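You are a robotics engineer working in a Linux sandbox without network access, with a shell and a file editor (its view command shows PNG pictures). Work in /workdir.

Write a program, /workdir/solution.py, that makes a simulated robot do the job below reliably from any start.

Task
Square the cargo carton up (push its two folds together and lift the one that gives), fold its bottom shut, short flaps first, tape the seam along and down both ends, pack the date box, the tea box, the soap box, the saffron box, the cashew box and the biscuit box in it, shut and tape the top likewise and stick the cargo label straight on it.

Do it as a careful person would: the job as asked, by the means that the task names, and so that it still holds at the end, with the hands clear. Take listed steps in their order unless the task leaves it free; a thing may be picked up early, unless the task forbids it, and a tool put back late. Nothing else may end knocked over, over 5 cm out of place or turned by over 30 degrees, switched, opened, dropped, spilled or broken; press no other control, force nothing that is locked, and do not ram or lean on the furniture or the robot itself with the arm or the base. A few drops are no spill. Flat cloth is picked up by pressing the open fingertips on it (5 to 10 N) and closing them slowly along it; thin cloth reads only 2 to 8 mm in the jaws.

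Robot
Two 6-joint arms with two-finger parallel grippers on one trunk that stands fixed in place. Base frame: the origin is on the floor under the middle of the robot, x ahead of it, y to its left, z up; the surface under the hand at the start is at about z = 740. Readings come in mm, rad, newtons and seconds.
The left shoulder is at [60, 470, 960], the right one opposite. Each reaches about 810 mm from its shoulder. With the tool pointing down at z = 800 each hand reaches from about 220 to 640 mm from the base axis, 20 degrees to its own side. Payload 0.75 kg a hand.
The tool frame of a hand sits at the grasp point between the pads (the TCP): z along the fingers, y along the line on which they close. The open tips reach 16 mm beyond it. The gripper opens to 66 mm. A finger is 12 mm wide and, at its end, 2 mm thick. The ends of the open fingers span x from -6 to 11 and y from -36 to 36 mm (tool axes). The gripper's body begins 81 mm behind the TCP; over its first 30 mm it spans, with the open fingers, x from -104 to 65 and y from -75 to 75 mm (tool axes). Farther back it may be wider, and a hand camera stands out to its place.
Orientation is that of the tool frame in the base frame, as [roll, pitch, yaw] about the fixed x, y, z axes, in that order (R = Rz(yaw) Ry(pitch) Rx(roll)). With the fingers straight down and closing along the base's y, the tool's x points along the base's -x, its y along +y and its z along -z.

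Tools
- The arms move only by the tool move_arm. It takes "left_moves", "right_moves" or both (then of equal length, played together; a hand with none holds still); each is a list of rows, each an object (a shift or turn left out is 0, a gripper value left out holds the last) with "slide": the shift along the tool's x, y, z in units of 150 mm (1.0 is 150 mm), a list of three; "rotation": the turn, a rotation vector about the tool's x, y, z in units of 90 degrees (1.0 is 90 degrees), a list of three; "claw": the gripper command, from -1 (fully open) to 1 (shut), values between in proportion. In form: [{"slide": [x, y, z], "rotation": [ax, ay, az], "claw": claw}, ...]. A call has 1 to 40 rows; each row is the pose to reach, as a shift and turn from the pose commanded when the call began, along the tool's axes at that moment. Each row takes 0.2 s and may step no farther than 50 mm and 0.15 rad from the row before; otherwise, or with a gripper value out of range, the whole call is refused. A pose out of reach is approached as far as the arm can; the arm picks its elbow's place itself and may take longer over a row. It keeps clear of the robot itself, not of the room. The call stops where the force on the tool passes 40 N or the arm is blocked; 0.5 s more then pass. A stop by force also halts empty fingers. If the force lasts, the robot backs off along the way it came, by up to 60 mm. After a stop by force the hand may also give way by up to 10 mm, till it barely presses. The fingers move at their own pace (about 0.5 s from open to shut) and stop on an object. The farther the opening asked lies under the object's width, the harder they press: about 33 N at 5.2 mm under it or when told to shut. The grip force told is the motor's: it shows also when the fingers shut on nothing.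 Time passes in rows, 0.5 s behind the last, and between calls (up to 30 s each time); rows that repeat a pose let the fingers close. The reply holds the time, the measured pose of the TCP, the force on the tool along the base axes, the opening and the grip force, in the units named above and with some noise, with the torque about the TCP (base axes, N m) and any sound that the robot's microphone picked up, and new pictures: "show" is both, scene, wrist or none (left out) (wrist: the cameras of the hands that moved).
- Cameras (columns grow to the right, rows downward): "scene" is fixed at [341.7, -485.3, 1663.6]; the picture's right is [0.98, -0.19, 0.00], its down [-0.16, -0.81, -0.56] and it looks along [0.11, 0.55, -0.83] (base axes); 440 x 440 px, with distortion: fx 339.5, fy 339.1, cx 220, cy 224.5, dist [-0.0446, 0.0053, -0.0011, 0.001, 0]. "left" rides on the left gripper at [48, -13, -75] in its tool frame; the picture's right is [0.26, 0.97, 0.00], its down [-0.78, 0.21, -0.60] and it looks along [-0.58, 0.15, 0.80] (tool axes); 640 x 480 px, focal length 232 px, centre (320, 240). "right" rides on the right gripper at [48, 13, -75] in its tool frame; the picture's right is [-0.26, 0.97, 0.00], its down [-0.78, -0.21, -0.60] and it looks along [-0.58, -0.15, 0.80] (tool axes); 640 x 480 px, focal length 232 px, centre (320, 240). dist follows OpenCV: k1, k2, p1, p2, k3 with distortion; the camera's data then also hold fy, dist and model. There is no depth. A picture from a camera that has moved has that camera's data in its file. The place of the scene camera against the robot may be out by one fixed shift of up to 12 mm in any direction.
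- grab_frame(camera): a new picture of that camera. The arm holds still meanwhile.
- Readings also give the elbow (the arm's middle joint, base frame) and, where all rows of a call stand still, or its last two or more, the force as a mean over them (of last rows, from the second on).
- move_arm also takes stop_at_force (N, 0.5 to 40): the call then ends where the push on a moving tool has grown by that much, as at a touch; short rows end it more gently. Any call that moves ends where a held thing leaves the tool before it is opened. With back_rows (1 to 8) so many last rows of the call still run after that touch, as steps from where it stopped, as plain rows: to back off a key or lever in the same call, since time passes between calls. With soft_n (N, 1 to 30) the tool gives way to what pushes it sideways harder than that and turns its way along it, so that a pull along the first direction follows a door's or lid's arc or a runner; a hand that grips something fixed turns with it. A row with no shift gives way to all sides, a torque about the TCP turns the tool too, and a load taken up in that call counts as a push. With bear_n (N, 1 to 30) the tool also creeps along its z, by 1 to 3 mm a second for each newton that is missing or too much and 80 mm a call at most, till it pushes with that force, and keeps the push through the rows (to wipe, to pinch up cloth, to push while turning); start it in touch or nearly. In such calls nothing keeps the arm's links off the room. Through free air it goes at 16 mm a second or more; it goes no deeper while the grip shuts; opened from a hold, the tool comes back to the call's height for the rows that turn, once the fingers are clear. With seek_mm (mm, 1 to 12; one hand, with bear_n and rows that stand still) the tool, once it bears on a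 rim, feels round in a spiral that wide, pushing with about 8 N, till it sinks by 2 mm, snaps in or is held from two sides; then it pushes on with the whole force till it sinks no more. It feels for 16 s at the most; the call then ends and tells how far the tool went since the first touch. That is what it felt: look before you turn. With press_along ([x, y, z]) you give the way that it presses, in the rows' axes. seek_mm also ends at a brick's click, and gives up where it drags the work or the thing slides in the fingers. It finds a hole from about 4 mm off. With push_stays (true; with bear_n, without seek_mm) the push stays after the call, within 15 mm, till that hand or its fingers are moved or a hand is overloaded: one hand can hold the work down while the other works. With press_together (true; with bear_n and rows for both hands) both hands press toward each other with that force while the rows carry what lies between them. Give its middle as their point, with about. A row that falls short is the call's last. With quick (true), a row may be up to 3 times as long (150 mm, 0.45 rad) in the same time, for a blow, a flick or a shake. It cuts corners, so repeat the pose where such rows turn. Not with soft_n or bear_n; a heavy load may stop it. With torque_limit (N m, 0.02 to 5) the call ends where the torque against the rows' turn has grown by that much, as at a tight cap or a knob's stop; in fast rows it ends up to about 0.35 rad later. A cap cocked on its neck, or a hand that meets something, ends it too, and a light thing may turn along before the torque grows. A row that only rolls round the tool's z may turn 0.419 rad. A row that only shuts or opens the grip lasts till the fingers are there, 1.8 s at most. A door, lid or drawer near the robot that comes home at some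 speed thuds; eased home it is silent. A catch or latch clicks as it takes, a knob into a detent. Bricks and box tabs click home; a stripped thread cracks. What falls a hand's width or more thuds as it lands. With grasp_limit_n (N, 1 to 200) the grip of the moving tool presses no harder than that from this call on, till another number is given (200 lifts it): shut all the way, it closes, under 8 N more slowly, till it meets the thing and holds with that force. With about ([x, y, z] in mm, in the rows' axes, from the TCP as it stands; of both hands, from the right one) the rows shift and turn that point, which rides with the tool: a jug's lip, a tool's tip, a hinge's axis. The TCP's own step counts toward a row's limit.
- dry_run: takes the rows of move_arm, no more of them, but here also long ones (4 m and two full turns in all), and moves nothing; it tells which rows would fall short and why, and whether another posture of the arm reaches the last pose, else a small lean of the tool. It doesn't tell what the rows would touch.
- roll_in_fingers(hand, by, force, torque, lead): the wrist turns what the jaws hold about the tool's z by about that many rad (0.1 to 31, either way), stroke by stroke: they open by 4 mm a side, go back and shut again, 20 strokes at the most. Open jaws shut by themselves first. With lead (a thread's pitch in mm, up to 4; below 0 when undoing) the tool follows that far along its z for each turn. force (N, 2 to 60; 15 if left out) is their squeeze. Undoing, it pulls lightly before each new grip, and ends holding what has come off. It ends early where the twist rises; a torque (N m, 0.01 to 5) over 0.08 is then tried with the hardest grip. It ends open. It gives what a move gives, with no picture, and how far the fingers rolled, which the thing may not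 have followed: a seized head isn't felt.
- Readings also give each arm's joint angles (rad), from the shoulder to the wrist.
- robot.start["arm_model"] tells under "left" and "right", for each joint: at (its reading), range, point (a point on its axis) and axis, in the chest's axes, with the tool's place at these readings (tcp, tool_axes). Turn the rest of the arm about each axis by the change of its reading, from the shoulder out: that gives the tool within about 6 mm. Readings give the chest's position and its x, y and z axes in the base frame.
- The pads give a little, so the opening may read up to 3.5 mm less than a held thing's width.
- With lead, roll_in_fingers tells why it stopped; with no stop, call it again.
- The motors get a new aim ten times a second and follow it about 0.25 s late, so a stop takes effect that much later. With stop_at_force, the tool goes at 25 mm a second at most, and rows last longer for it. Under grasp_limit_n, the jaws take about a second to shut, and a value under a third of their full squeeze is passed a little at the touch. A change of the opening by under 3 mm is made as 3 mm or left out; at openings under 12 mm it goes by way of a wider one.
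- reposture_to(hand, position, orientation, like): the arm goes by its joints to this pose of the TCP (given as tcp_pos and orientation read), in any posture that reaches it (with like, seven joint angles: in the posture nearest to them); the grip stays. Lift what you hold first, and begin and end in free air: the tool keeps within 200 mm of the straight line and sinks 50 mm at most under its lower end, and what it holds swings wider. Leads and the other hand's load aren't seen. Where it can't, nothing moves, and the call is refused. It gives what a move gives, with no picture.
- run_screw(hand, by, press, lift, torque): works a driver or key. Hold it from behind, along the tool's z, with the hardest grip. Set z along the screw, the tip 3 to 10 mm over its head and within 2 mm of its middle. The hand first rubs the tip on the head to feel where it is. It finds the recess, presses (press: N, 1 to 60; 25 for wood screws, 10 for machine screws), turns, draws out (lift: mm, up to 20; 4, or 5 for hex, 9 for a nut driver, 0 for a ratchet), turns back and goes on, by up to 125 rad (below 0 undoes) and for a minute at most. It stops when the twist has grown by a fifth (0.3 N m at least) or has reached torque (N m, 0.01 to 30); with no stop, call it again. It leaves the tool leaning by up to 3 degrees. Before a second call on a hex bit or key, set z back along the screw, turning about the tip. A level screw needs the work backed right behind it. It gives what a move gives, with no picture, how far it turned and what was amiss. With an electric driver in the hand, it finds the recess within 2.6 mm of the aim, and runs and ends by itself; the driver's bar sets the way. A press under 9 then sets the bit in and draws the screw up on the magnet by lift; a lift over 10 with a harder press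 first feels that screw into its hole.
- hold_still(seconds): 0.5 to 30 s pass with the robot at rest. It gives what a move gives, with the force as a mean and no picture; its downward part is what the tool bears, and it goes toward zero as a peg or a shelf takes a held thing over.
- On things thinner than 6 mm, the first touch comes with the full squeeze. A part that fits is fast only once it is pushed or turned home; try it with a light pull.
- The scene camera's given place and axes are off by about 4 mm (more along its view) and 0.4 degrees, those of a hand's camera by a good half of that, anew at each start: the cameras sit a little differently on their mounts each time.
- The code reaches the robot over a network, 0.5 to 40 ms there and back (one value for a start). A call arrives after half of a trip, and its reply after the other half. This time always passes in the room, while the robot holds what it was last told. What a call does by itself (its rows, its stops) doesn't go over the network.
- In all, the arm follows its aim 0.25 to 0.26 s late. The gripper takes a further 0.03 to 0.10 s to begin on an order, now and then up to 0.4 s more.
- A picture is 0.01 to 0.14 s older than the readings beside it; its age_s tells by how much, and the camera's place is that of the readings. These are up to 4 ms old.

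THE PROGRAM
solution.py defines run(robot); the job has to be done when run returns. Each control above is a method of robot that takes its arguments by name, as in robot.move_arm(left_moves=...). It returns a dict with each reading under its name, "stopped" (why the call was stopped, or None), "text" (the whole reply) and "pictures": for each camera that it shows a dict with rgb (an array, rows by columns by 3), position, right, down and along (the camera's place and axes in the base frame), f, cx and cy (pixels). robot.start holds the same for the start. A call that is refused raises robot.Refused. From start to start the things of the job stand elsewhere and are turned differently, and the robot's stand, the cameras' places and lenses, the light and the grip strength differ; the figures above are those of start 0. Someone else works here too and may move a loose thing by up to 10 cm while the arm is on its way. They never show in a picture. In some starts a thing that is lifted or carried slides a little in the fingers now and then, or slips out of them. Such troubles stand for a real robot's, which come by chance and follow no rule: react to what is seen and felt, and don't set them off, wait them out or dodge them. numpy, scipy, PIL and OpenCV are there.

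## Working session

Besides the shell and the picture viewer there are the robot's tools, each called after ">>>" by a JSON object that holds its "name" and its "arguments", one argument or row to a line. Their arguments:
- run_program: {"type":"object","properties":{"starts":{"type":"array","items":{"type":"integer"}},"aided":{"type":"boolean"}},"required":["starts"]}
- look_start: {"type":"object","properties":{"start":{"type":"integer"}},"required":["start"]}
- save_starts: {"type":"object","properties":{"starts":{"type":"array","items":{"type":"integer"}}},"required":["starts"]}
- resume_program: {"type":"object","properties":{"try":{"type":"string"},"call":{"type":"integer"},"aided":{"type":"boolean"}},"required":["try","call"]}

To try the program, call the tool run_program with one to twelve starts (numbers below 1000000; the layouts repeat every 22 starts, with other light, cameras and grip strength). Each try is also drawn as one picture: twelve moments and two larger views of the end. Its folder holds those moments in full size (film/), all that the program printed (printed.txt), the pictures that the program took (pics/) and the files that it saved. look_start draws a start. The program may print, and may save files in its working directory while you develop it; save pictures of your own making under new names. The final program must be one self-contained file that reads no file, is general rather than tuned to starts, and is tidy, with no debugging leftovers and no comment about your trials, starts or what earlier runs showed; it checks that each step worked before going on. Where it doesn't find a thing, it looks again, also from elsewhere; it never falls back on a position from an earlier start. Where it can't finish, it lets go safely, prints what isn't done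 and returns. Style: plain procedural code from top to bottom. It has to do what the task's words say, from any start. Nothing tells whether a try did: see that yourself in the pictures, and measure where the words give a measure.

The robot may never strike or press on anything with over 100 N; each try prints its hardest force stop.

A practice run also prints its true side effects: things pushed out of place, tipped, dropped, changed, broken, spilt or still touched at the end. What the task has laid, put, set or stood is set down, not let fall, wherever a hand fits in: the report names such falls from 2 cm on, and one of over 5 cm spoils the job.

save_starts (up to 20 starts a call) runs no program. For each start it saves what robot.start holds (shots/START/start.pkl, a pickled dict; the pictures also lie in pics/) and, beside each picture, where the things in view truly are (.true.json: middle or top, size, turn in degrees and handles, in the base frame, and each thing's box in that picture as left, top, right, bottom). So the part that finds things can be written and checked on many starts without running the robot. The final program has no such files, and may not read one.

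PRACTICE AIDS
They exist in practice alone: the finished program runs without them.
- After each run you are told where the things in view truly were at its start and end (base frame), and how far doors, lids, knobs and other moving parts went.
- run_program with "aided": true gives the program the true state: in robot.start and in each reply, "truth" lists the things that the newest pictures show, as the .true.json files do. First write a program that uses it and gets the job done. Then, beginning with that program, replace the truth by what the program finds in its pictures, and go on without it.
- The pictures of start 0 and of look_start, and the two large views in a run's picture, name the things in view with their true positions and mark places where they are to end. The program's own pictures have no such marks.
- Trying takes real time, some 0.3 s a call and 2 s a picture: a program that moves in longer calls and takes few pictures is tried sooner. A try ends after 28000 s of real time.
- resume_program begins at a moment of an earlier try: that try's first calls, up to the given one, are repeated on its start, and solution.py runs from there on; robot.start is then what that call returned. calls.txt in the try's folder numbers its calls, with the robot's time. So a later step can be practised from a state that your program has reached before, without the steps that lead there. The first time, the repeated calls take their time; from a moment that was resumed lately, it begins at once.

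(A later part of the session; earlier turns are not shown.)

```bash
cd /workdir; grep -l "left the tool" runs/*/out.txt | wc -l; grep -H "left the tool" runs/0[5-8]*/out.txt | grep -v trap_short | cut -c1-170
```

```text
29
runs/052_start18/out.txt:59 f !! stopped in row 7 (left hand): the held thing left the tool; the commanded pose is now the measured one []
runs/053_start18/out.txt:67  !! stopped in row 17 (right hand): the held thing left the tool; the commanded pose is now the measured one []
runs/054_start18/out.txt:63 f !! stopped in row 1 (left hand): the held thing left the tool; the commanded pose is now the measured one []
runs/054_start18/out.txt:65 f !! stopped in row 5 (left hand): the held thing left the tool; the commanded pose is now the measured one []
runs/072_start3/out.txt:96 ref !! stopped in row 30 (left hand): the held thing left the tool; the commanded pose is now the measured one []
runs/083_start1/out.txt:156 !! tape_seam/take_gun:1345 stopped in row 5 (right hand): the held thing left the tool; the commanded pose is now the measured one 
runs/084_start3/out.txt:127 !! shut_flaps/fold_long_flaps:1257 stopped in row 7 (left hand): the held thing left the tool; the commanded pose is now the measured one 
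runs/084_start3/out.txt:128 !! shut_flaps/fold_long_flaps:1257 stopped in row 4 (left hand): the held thing left the tool; the commanded pose is now the measured one 
runs/085_start1/out.txt:397 !! tape_seam/lay_tape/travel:461 stopped in row 27 (right hand): the held thing left the tool; the commanded pose is now the measured one hear
runs/085_start3/out.txt:148 !! shut_flaps/fold_second_long_flap:1279 stopped in row 7 (left hand): the held thing left the tool; the commanded pose is now the measured on
runs/085_start3/out.txt:149 !! shut_flaps/fold_second_long_flap:1279 stopped in row 4 (left hand): the held thing left the tool; the commanded pose is now the measured on
runs/085_start4/out.txt:376 !! tape_seam/take_gun:1375 stopped in row 4 (right hand): the held thing left the tool; the commanded pose is now the measured one 
runs/085_start9/out.txt:232 !! lay_box/lay_box/travel:461 stopped in row 6 (left hand): the held thing left the tool; the commanded pose is now the measured one heard: th
runs/085_start9/out.txt:310 !! pack/take_box:1603 stopped in row 4 (left hand): the held thing left the tool; the commanded pose is now the measured one 
runs/086_start15/out.txt:327 !! box_drops/take_box:1616 stopped in row 6 (left hand): the held thing left the tool; the commanded pose is now the measured one 
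runs/086_start7/out.txt:150 !! tape_and_drop/tape_seam/take_gun:1388 stopped in row 5 (right hand): the held thing left the tool; the commanded pose is now the measured o
runs/088_start19/out.txt:122 !! shut_flaps/fold_second_long_flap:1291 stopped in row 1 (left hand): the held thing left the tool; the commanded pose is now the measured o
runs/088_start28/out.txt:148 !! tape_seam/take_gun:1397 stopped in row 2 (right hand): the held thing left the tool; the commanded pose is now the measured one 
runs/088_start28/out.txt:430 !! tape_seam/put_gun_down:1415 stopped in row 5 (right hand): the held thing left the tool; the commanded pose is now the measured one 
runs/088_start33/out.txt:128 !! shut_flaps/fold_second_long_flap:1302 stopped in row 6 (left hand): the held thing left the tool; the commanded pose is now the measured o
runs/088_start33/out.txt:129 !! shut_flaps/fold_second_long_flap:1302 stopped in row 4 (left hand): the held thing left the tool; the commanded pose is now the measured o
runs/088_start33/out.txt:130 !! shut_flaps/fold_second_long_flap:1302 stopped in row 5 (left hand): the held thing left the tool; the commanded pose is now the measured o
runs/088_start33/out.txt:138 !! shut_flaps/fold_second_long_flap:1300 stopped in row 5 (left hand): the held thing left the tool; the commanded pose is now the measured o
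runs/088_start33/out.txt:140 !! shut_flaps/fold_second_long_flap:1302 stopped in row 4 (left hand): the held thing left the tool; the commanded pose is now the measured o
runs/088_start33/out.txt:141 !! shut_flaps/fold_second_long_flap:1302 stopped in row 4 (left hand): the held thing left the tool; the commanded pose is now the measured o
runs/088_start33/out.txt:150 !! shut_flaps/fold_second_long_flap:1302 stopped in row 6 (left hand): the held thing left the tool; the commanded pose is now the measured o
runs/089_start28/out.txt:320 !! lay_box/lay_box/travel:481 stopped in row 1 (left hand): the held thing left the tool; the commanded pose is now the measured one 
runs/089_start32/out.txt:325 !! lay_box/lay_box/travel:481 stopped in row 13 (left hand): the held thing left the tool; the commanded pose is now the measured one heard: 
runs/089_start33/out.txt:228 !! pack/take_box:1708 stopped in row 6 (left hand): the held thing left the tool; the commanded pose is now the measured one 
runs/089_start41/out.txt:409 !! tape_seam/take_gun:1462 stopped in row 10 (right hand): the held thing left the tool; the commanded pose is now the measured one 
runs/089_start53/out.txt:167 !! tape_seam/lay_tape/travel:481 stopped in row 13 (right hand): the held thing left the tool; the commanded pose is now the measured one 
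```

```bash
cd /workdir; cat src/p5.py src/p7.py src/p8.py
```

```text
# ---------------------------------------------------------------- folding the flaps

DOWN = np.diag([1.0, -1, -1])


def on_top(x, y, z):
    """A point given from the middle of the carton's top."""
    return CARTON['middle'] + CARTON['axes'] @ [x, y, 52.5 + z]


def lean(a, b, roll=0):
    """A tool whose back leans by a towards the carton's +x and by b towards its +y."""
    return CARTON['axes'] @ rx(-b) @ ry(a) @ DOWN @ rz(roll)


def on_flap(k, angle, radius, along, off, skew=0):
    """A point on the outside of a flap, and the way that the flap faces."""
    wall, out, _, height = side_of(skew, k)
    way, face = cos(angle) * UP - sin(angle) * out, sin(angle) * UP + cos(angle) * out
    point = wall + height * UP + radius * way + (1.75 + off) * face + along * np.array([k % 2, 1 - k % 2, 0])
    return CARTON['middle'] + CARTON['axes'] @ point, CARTON['axes'] @ face


def short_flap_pose(hand, angle, gap, force=0, off=0):
    """A finger's pad on the hand's short flap; as the flaps go down they pull the carton square."""
    skew = CARTON['skew'] * np.interp(angle, [4, 28], [1, 0])
    if hand == 'left':
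        point, face = on_flap(0, angle, np.interp(angle, [50, 90], [60, 54]), np.interp(angle, [30, 70], [0, 10]), off, skew)
        axes = lean(np.interp(angle, [0, 70], [30, 45]), np.interp(angle, [20, 60], [-10, 2]), np.interp(angle, [40, 95], [90, 10]))
    else:
        point, face = on_flap(2, angle, np.interp(angle, [50, 90], [60, 44]), np.interp(angle, [20, 60], [0, -8]), off, skew)
        axes = lean(np.interp(angle, [0, 50, 90], [-20, -30, -40]), np.interp(angle, [0, 50, 90], [20, 15, 20]), np.interp(angle, [35, 85], [-90, 0]))
    return at(point, rz(-skew) @ axes, (2, -gap / 2, 16), -force * face)


def straddle(x, y, z, angle, gap, down=0, side=0):
    """The left hand astride long flap 3, its inner fingertip on the short flap."""
    return at(on_top(x, y, z), lean(42, angle, 180), (2, gap / 2, 16), CARTON['axes'] @ [0, side, -down])


def long_flap_pose(hand, angle, force=0, off=0, side=0):
    if hand == 'left':
        point, face = on_flap(3, angle, np.interp(angle, [0, 30, 90], [66, 62, 58]), 75, off)
        return at(point, lean(15, -32), TIP, -force * face)
    point, face = on_flap(1, angle, np.interp(angle, [0, 30, 50, 90], [62, 48, 45, 52]), 85, off)
    return at(point, lean(-22, np.interp(angle, [0, 90], [34, 30])), (2, 34, 16), side * CARTON['axes'][:, 1] - force * face)


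def fold_short_flaps():
    """Both hands fold the short flaps and go on holding them."""
    def astride(start, lift):
        return {hand: moved(short_flap_pose(hand, start[hand], 36, off=15), lift * UP) for hand in HANDS}

    start = dict.fromkeys(HANDS, 0)
    for hand in HANDS:
        travel(hand, astride(start, 42)[hand], *[short_flap_pose(hand, angle, 36) for angle in range(0, 101, 20)], gap=36)
    for attempt in range(4):
        need(attempt < 3, 'the fingers do not get astride the short flaps')
        seen = see_carton()
        start = dict(zip(HANDS, seen[::2] * min(attempt, 1)))
        glide_both([astride(start, 36)], free=True)
        glide_both([astride(start, 0)])
        if max(missed(hand) for hand in HANDS) < 11:
            break
        glide_both([astride(start, 42)])
    settle(*HANDS)
    glide_both([{hand: short_flap_pose(hand, 0, 36, off=3) for hand in HANDS}], step=8)
    angles = [*range(0, 15, 2), *range(16, 31, 3), *range(32, 101, 4)]
    gaps = [np.interp(a, [45, 85], [36, 0]) for a in angles]
    done = play({hand: [short_flap_pose(hand, a, gap, min(a / 2, 8)) for a, gap in zip(angles, gaps)] for hand in HANDS}, dict.fromkeys(HANDS, gaps))
    need(done and max(missed(hand) for hand in HANDS) < 25, 'the short flaps do not go down')
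    note_carton(skew=0, upper=(95, 0, 95, 0))


def trap_short_flaps():
    """The left hand lets its short flap up, pushes it down again astride a long flap and leans that over both."""
    glide('left', moved(aim_of('left'), 25 * UP), at(on_top(115, 0, 100), aim_of('left')[1]), gap=44, free=True)
    note_carton(upper=(50, 0, 95, 0))
    travel('left', straddle(140, -64, 75, 0, 44), straddle(88, -68, -10, 0, 44), straddle(88, -80, -7, 48, 10))
    see_carton()
    glide('left', straddle(135, -64, 70, 0, 44), free=True)
    done = glide('left', straddle(96, -64, 40, 0, 44), straddle(90, -66, 15, 0, 44, 8), straddle(88, -68, -10, 0, 44, 10), step=6)
    angles = range(0, 49, 4)
    gaps = [np.interp(a, [0, 20, 48], [36, 20, 10]) for a in angles]
    path = [straddle(88, np.interp(a, [0, 20], [-71, -80]), np.interp(a, [20, 48], [-10, -7]), a, gap, 11) for a, gap in zip(angles, gaps)]
    need(done and play({'left': path}, {'left': gaps}) and missed('left') < 25, 'the first long flap does not go over the short ones')
    note_carton(upper=(90, 0, 90, 42))


def fold_second_long_flap():
    """The right hand folds long flap 1, pushing against the left one, and ends with a finger on it and one on its wall."""
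    axes = aim_of('right')[1]
    glide('right', moved(aim_of('right'), CARTON['axes'] @ [0, 10, 15]), at(on_top(-75, 30, 70), axes), at(on_top(-45, 70, 125), lean(-12, 25)), step=15)
    angles = range(0, 91, 3)
    forces, gaps = np.interp(angles, [0, 14, 78, 90], [0, 10, 12, 22]), list(np.interp(angles, [40, 70], [10, 16]))
    for _ in range(3):
        glide('right', moved(long_flap_pose('right', 0, off=15), 55 * UP), step=15, free=True)
        see_carton()
        glide('right', long_flap_pose('right', 0, off=15), gap=66, free=True)
        held = [straddle(88, -80, -7, np.interp(a, [36, 60], [48, 22]), gap, np.interp(a, [50, 80], [11, 3]), force * cos(a))
                for a, force, gap in zip(angles, forces, gaps)]
        glide_both([{'left': held[0], 'right': long_flap_pose('right', 0, off=3)}], {'left': 10})
        pressing = [long_flap_pose('right', a, force) for a, force in zip(angles, forces)]
        if play({'left': held, 'right': pressing}, {'left': gaps}) and missed('right') < 20:
            return
        glide('right', moved(pose_of('right'), CARTON['axes'] @ [0, 25, 40]))
        note_carton(upper=(90, 30, 90, 20))
    need(False, 'the second long flap does not go down')


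def fold_first_long_flap():
    """The left hand folds long flap 3; both creases are pressed, and spring back half way over the short flaps."""
    hold = aim_of('left')
    glide('left', *[moved(hold, -back * hold[1][:, 2] - side * CARTON['axes'][:, 1]) for back, side in ((12, 3), (50, 4), (100, 4))], gap=34, step=10)
    note_carton(upper=(90, 90, 90, 22))
    travel('left', long_flap_pose('left', 22, off=20), long_flap_pose('left', 90), gap=0)
    see_carton()
    glide('left', long_flap_pose('left', 22, off=3))
    angles = range(22, 91, 4)
    forces = np.interp(angles, [22, 34, 78, 90], [0, 9, 10, 16])
    done = play({'left': [long_flap_pose('left', a, force) for a, force in zip(angles, forces)],
                 'right': [long_flap_pose('right', 90, 22, side=-force * cos(a)) for a, force in zip(angles, forces)]})
    need(done and missed('left') < 25, 'the first long flap does not go down')
    wait(15)
    glide_both([{hand: long_flap_pose(hand, *where) for hand in HANDS} for where in ((85, 3), (70, 3), (55, 3), (45, 0, 40))], step=10)
    note_carton(upper=(88, 53, 88, 53))


def shut_flaps():
    fold_short_flaps()
    trap_short_flaps()
    fold_second_long_flap()
    fold_first_long_flap()
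    need(min(see_carton()[1::2]) > 35, 'the long flaps do not stay folded')


# ---------------------------------------------------------------- turning the carton over and packing it

DIAGONAL = 29.0   # from the seam to the line through two upright edges
# the quarters of the carton: place along it, side, the hand's lean along it and the grasp's offset from the box's middle
SLOTS = [(55, 1, 0, -9), (55, -1, 0, -9), (-48, 1, 27, 8), (-48, -1, 27, 8)]


def on_edge(hand, middle, azimuth, pitch, roll, over=0, force=0, back=0):
    """Open fingers round an upright edge of the carton, which has turned by over about the line between the hands."""
    line = rz(azimuth)[:, 0]
    inwards = line * MIRROR[hand]
    axes = turn(-line * over) @ turn(np.cross(UP, inwards) * pitch) @ frame(inwards, UP) @ rz(roll)
    return at(middle - inwards * (123 + back), axes, TIP, force * inwards)


def turn_over():
    """Hold the carton between two opposite edges and stand it on its taped bottom."""
    goal = free_place(*PACK_PLACE)

    def station(z, over, pitches, force=0, back=0):
        start = np.r_[CARTON['middle'][:2], heading(CARTON['axes']) % 360 - DIAGONAL]
        x, y, azimuth = start + (goal + [0, 0, DIAGONAL] - start) * over / 180
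        return {hand: on_edge(hand, np.array([x, y, z]), azimuth, pitch, roll, over, force, back)
                for hand, pitch, roll in zip(HANDS, pitches, (168, 0))}

    def swing():
        return [station(932, over, (0, (45 if over < 90 else -25) * cos(over) ** 2), 9) for over in range(0, 181, 5)]

    high, low, first, last = ON_FLAPS - 32, ON_BOTTOM + 32, (15, 45), (-38, -35)
    for hand in HANDS:
        way = [station(880, 0, first, 0, 65), station(high, 0, first)] + swing()[::3] + [station(low, 180, last)]
        travel(hand, *[poses[hand] for poses in way], gap=66)
    see_carton()
    glide_both([station(high, 0, first, 0, 45)], free=True)
    glide_both([station(high, 0, first, 0, 12)], step=10, free=True)
    glide_both([station(high, 0, first), station(high, 0, first, 9)], step=3)
    need(max(missed(hand) for hand in HANDS) < 14, 'the hands do not meet the carton\'s edges')
    glide_both([station(870, 0, first, 9)], step=5)
    glide_both(swing(), step=8)
    glide_both([station(890, 180, (-10, -35), 9), station(low + 21, 180, last, 9)], step=8)
    glide_both([station(low, 180, last, 9)], step=4)
    glide_both([station(low + 2, 180, last), station(low + 4, 180, last, 0, 15), station(low + 36, 180, last, 0, 60)], step=6)
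    note_carton(middle=np.r_[goal[:2], ON_BOTTOM], axes=rz(goal[2]), skew=0, upper=(0,) * 4, lower=(90,) * 4)
    see_carton()


def slide_carton():
    """Slide the upright carton between two opposite edges to where it can be shut and taped."""
    goal = free_place(*WORK_PLACE)

    def station(share, z, force=0, back=0):
        start = np.r_[CARTON['middle'][:2], heading(CARTON['axes']) % 360]
        x, y, angle = start + (goal - start) * share
        return {hand: on_edge(hand, np.array([x, y, z]), angle - DIAGONAL, pitch, 180, 0, force, back) for hand, pitch in zip(HANDS, (30, 59))}

    for _ in range(3):
        if off_from(goal) < 16:
            return
        for hand in HANDS:
            travel(hand, station(0, 860, 0, 65)[hand], *[station(k / 10, 820)[hand] for k in range(11)], gap=66)
        see_carton()
        glide_both([station(0, 820, 0, 45)], free=True)
        glide_both([station(0, 820, 0, 12)], step=10, free=True)
        glide_both([station(0, 820), station(0, 820, 8)], step=3)
        glide_both([station(k / 20, 820, 8) for k in range(1, 21)])
        glide_both([station(1, 820), station(1, 822, 0, 15), station(1, 865, 0, 60)], step=6)
        note_carton(middle=np.r_[goal[:2], ON_BOTTOM], axes=rz(goal[2]))
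        see_carton()
    need(off_from(goal) < 25, 'the carton does not stand where it can be shut')


def size_of(name):
    """Length, width and height of a box as it lies, and the height of its grasp."""
    length, width, height = 2 * THINGS[name][LIE[name]][0][0][2]
    return length, width, height, height - 3 if height > 25 else height + 1


def box_grasp(name, slot, place, across, lift=0):
    return at(beside(place, slot[3], 0, size_of(name)[3] + lift), rz(place[2]) @ rx(across) @ ry(slot[2]) @ DOWN)


def best_grasp(name, slot, place):
    """Cost, half turn and sideways lean of the easiest grasp of a box."""
    best = (np.inf, 0, 0)
    for across in (0, 5, -5, 10, -10, 15, -15, 20, -20):
        for half_turn in (0, 180) if abs(across) / 2 < best[0] else ():
            poses = [box_grasp(name, slot, place + [0, 0, half_turn], across, lift) for lift in (70, 0)]
            cost = abs(across) / 2 + lack_of_room('left', poses, 66, (name, 'table'), 8) + min(best_run('left', poses)[0], 20) / 2
            best = min(best, (cost, half_turn, across))
    return best


def take_box(name, slot):
    """Take a box by its long sides, after sliding it if the hand cannot get at it."""
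    for _ in range(8):
        place, (length, width, height, level) = PLACE[name], size_of(name)
        cost, half_turn, across = best_grasp(name, slot, place)
        if cost > 24:
            goal = better_place(name, place, lambda goal: best_grasp(name, slot, goal)[0], (-30, 0, 30))
            if best_grasp(name, slot, goal)[0] < cost - 5:
                drag(name, goal, {'left': (0, 0, height)}, 5, min(24, width - 12))
                continue
        if not come_over(name, {'left': [box_grasp(name, slot, place + [0, 0, half_turn], across, lift) for lift in (70, 20, 0)]}, 66):
            continue
        place = PLACE[name] + [0, 0, half_turn]
        hold = box_grasp(name, slot, place, across)
        glide('left', moved(hold, 28 * UP), free=True)
        glide('left', hold, step=8)
        grip('left', 0, grasp_limit_n=12)
        if abs(gap_of('left') - width) < 8:
            axes, ARM['left']['taken'] = (ry(slot[2]) @ DOWN).T, hold
            carry('left', [(*(axes @ [x - slot[3], 0, height / 2 - level]), 32) for x in (20 - length / 2, 0, length / 2 - 20)], 1.0)
            clear_of_stand = moved(hold, [max(0, 300 - place[0]) / 2, 0, 90])
            if glide('left', moved(hold, 20 * UP), step=6) and glide('left', clear_of_stand) and gap_of('left') > width - 8:
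                del ROOM[name]
                return
            carry('left')
        grip('left', 66)
        glide('left', moved(hold, 90 * UP), free=True)
    need(False, 'the %s box cannot be picked up' % name)


def lay_box(name, slot, base):
    """Lower the held box past the flaps onto base, leaning the hand so that it fits in. Tells whether the box got there."""
    (x, side, along, offset), (_, width, _, level) = slot, size_of(name)
    y = side * min(29 + base / 6, 35)
    across = 0.6 * y
    floor = TABLE + 7.5 + base + level * cos(across) + width / 2 * sin(abs(across))

    def spot(y, z, share=1.0):
        return at(on_top(x + offset, y, z - on_top(0, 0, 0)[2]), CARTON['axes'] @ rx(share * across) @ ry(along) @ DOWN)

    if not travel('left', moved(spot(0, 995, 0), (215 - x) * CARTON['axes'][:, 0]), spot(0, 995, 0), spot(y, 900), spot(y, floor)):
        return False
    see_carton()
    if not glide('left', spot(0, 995, 0), spot(5 * side, 960, 0.2), step=20, free=True) or gap_of('left') < width - 8:
        return False
    low = min(floor + 22, 848)
    if glide('left', spot(y + 8 * side, 900), spot(y + 8 * side, 868), spot(y - 6 * side, 848), spot(y - 6 * side, low), step=10):
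        glide('left', spot(y, floor + 12), spot(y, floor), step=4)
    held = gap_of('left') > width - 8
    carry('left')
    grip('left', min(66, width + 14))
    glide('left', spot(y - side, max(floor + 25, pose_of('left')[0][2])), spot(y, 880), spot(0, 965, 0), step=15, free=True)
    return held


def look_inside(name, bases):
    """For each quarter of the carton, how much of it shows the box's colour."""
    travel('left', at(on_top(35, 0, 125), lean(0, 0)), gap=66)
    views = shoot('left')
    return np.array([share_of(views, (name,), points_of([block(on_top(x, 42 * side, base - 68), CARTON['axes'], (45, 32, 0))], (0,), 14))
                     for (x, side, _, _), base in zip(SLOTS, bases)])


def pack():
    """Lay each box in the lowest quarter. One that slips is picked up again, unless it has fallen in."""
    park('right')
    bases = np.zeros(len(SLOTS))
    for name in BOXES:
        for attempt in range(4):
            need(attempt < 3, 'the %s box keeps slipping' % name)
            number = np.flatnonzero(bases <= bases.min() + 8)[0]
            take_box(name, SLOTS[number])
            laid = lay_box(name, SLOTS[number], bases[number])
            carry('left')
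            under_hand = np.r_[pose_of('left')[0][:2], PLACE[name][2]]
            shares = look_inside(name, bases)
            if laid:
                bases[number] += size_of(name)[2]
                break
            if shares.max() > 0.1:
                bases[shares > 0.4 * shares.max()] += BOXES[name][2] + 6
                break
            note_place(name, under_hand)
            locate(name, 'left')
    grip('left', 66, grasp_limit_n=200)


# ---------------------------------------------------------------- the label

LABEL_ACROSS = 42   # from the seam to the label's middle


def label_hold(middle, axes, pitch, bend, gap, shift=(0, 0, 0), lie=(0, 0, 0)):
    """The lower finger under the label's near third, which is bent up by an angle; lie is its shift and turn in the fingers."""
    way = axes @ ry(pitch)[:, 0]
    tool = frame(way, np.cross(UP, way))
    point = middle + axes @ (np.array([-19 - 38 * cos(bend), 0, 38 * sin(bend)]) + shift)
    return at(point, tool @ ry(-lie[2]), (2 + lie[0], -gap / 2 * np.sign(tool[2, 1]), 2 + lie[1]))


def on_feeder(pitch, bend, gap, shift=(0, 0, 0)):
    return label_hold(beside(PLACE['label'], 0, 0, LABEL_HEIGHT), rz(PLACE['label'][2]), pitch, bend, gap, shift)


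def label_approach(pitch):
    return [on_feeder(pitch, 0, 66, shift) for shift in ((-16, 0, 45), (-8 - 14 * cos(pitch), 0, 0), (0, 0, 0))]


def label_peel(pitch):
    return [on_feeder(pitch, pitch, 0, shift) for shift in ((0, 0, 0), (8, 0, 15), (14, 0, 35), (14, 0, 70), (14, 0, 110), (14, 0, 150))]


def label_cost(pitch):
    run = best_run('right', label_approach(pitch) + label_peel(pitch))[1]
    return pitch / 5 + (1000 if run is None else strain(run)) + lack_of_room('right', label_approach(pitch)[:2] + [on_feeder(pitch, pitch, 16)], 66, ('label',), 16)


def take_label():
    """Scoop up the end of the label that stands out from the feeder, pinch it and peel the label off."""
    for _ in range(5):
        pitch = min(range(55, 76, 5), key=label_cost)
        if not come_over('label', {'right': label_approach(pitch) + label_peel(pitch)}, 66):
            continue
        glide('right', label_approach(pitch)[1], step=8, free=True)
        settle('right')
        glide('right', label_approach(pitch)[2], step=5)
        bends = list(range(5, pitch + 1, 5)) + [pitch] * 5
        gaps = list(np.interp(bends[:-5], [0, pitch], [66, 16])) + [10, 5, 0, 0, 0]
        play({'right': [on_feeder(pitch, bend, gap) for bend, gap in zip(bends, gaps)]}, {'right': gaps})
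        ARM['right']['taken'] = aim_of('right')
        glide('right', *label_peel(pitch)[1:], step=6)
        carry('right', [(0, 0, 25, 42), (0, 0, 70, 42)])
        return
    need(False, 'the label cannot be picked up')


def over_carton(shift, lie=(0, 0, 0), gap=0):
    return label_hold(on_top(0, LABEL_ACROSS, 0), CARTON['axes'], 40, 40, gap, shift, lie)


def see_label():
    """The shift and turn of the label in the right hand's fingers, or None if it is not there."""
    point, axes, _ = pose_of('right')

    def model(values):
        edge, own, blocks = point + axes @ [2 + values[0], 0, 2 + values[1]], axes @ ry(values[2]), []
        for bend in (0, *values[3:]):
            own = own @ rx(bend)
            blocks.append(block(edge + 19 * own[:, 2], own, (38, 0.2, 19)))
            edge = edge + 38 * own[:, 2]
        return blocks

    for eye in ((150, 0, 190), (110, -90, 210)):
        views = look('left', on_top(*eye), on_top(0, LABEL_ACROSS, 60), CARTON['axes'][:, 1])
        values = fit(views, model, np.zeros(5), [8, 8, 8, 15, 15], white_on_rest, (40, 20, 10, 4), 4.0)
        if agreement(views, model(values), white_on_rest, 4.0) > 0.6:
            return values[:3]
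    return None


def dab(x, z, down=0):
    return at(on_top(x, LABEL_ACROSS - 3, z), lean(44, -10, 180), (4, 0, 16), -down * UP)


def stick_label(lie):
    """Lay the label along the seam, press its far end down, draw the fingers out and press all of it."""
    see_carton()
    glide('right', over_carton((10, 0, 75), lie), free=True)
    settle('right')
    glide('right', *[over_carton((z / 6, 0, z), lie) for z in (60, 36, 12, 2)], step=5)
    travel('left', dab(55, 50), dab(48, 0), gap=36)
    glide('left', dab(44, 10), dab(44, 0), dab(44, 0, 7), step=5)
    carry('right')
    gaps = [4, 8, 12, 14, 14]
    play({'right': [over_carton((0, 0, 2), lie, gap) for gap in gaps]}, {'right': gaps})
    pose = aim_of('right')
    glide('right', moved(pose, -50 * pose[1][:, 2] - 15 * CARTON['axes'][:, 0]), step=4)
    glide('right', moved(aim_of('right'), [0, -90, 50]), free=True)
    park('right')
    glide('left', dab(44, 0), dab(44, 18), step=6)
    for x in (15, -10, -30, -48):
        glide('left', dab(x + 6, 30), dab(x, 8), dab(x, 0), dab(x, 0, 8), dab(x, 0, 8), dab(x, 0), dab(x, 30), step=6)


def check_label():
    views = look('left', on_top(60, 0, 220), on_top(0, 20, 0), CARTON['axes'][:, 0])
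    see_carton()
    lying_on_top = [block((0, 0, on_top(0, 0, 0.5)[2] - TABLE), np.eye(3), LABEL[0][2])]
    score, place = find(views, lying_on_top, ('white',), 0.3, white_on_rest, range(0, 180, 10),
                        np.r_[on_top(0, LABEL_ACROSS, 0)[:2], heading(CARTON['axes'])])
    need(score > 0.6, 'the label is not seen flat on the carton')
    need(abs(wrap(place[2] - heading(CARTON['axes']), 180)) < 8, 'the label sticks askew')


def label_carton():
    for _ in range(3):
        take_label()
        travel('right', over_carton((10, 0, 75)), over_carton((0, 0, 2)))
        lie = see_label()
        if lie is not None:
            stick_label(lie)
            check_label()
            return
        carry('right')
    need(False, 'the label does not stay in the fingers')
```

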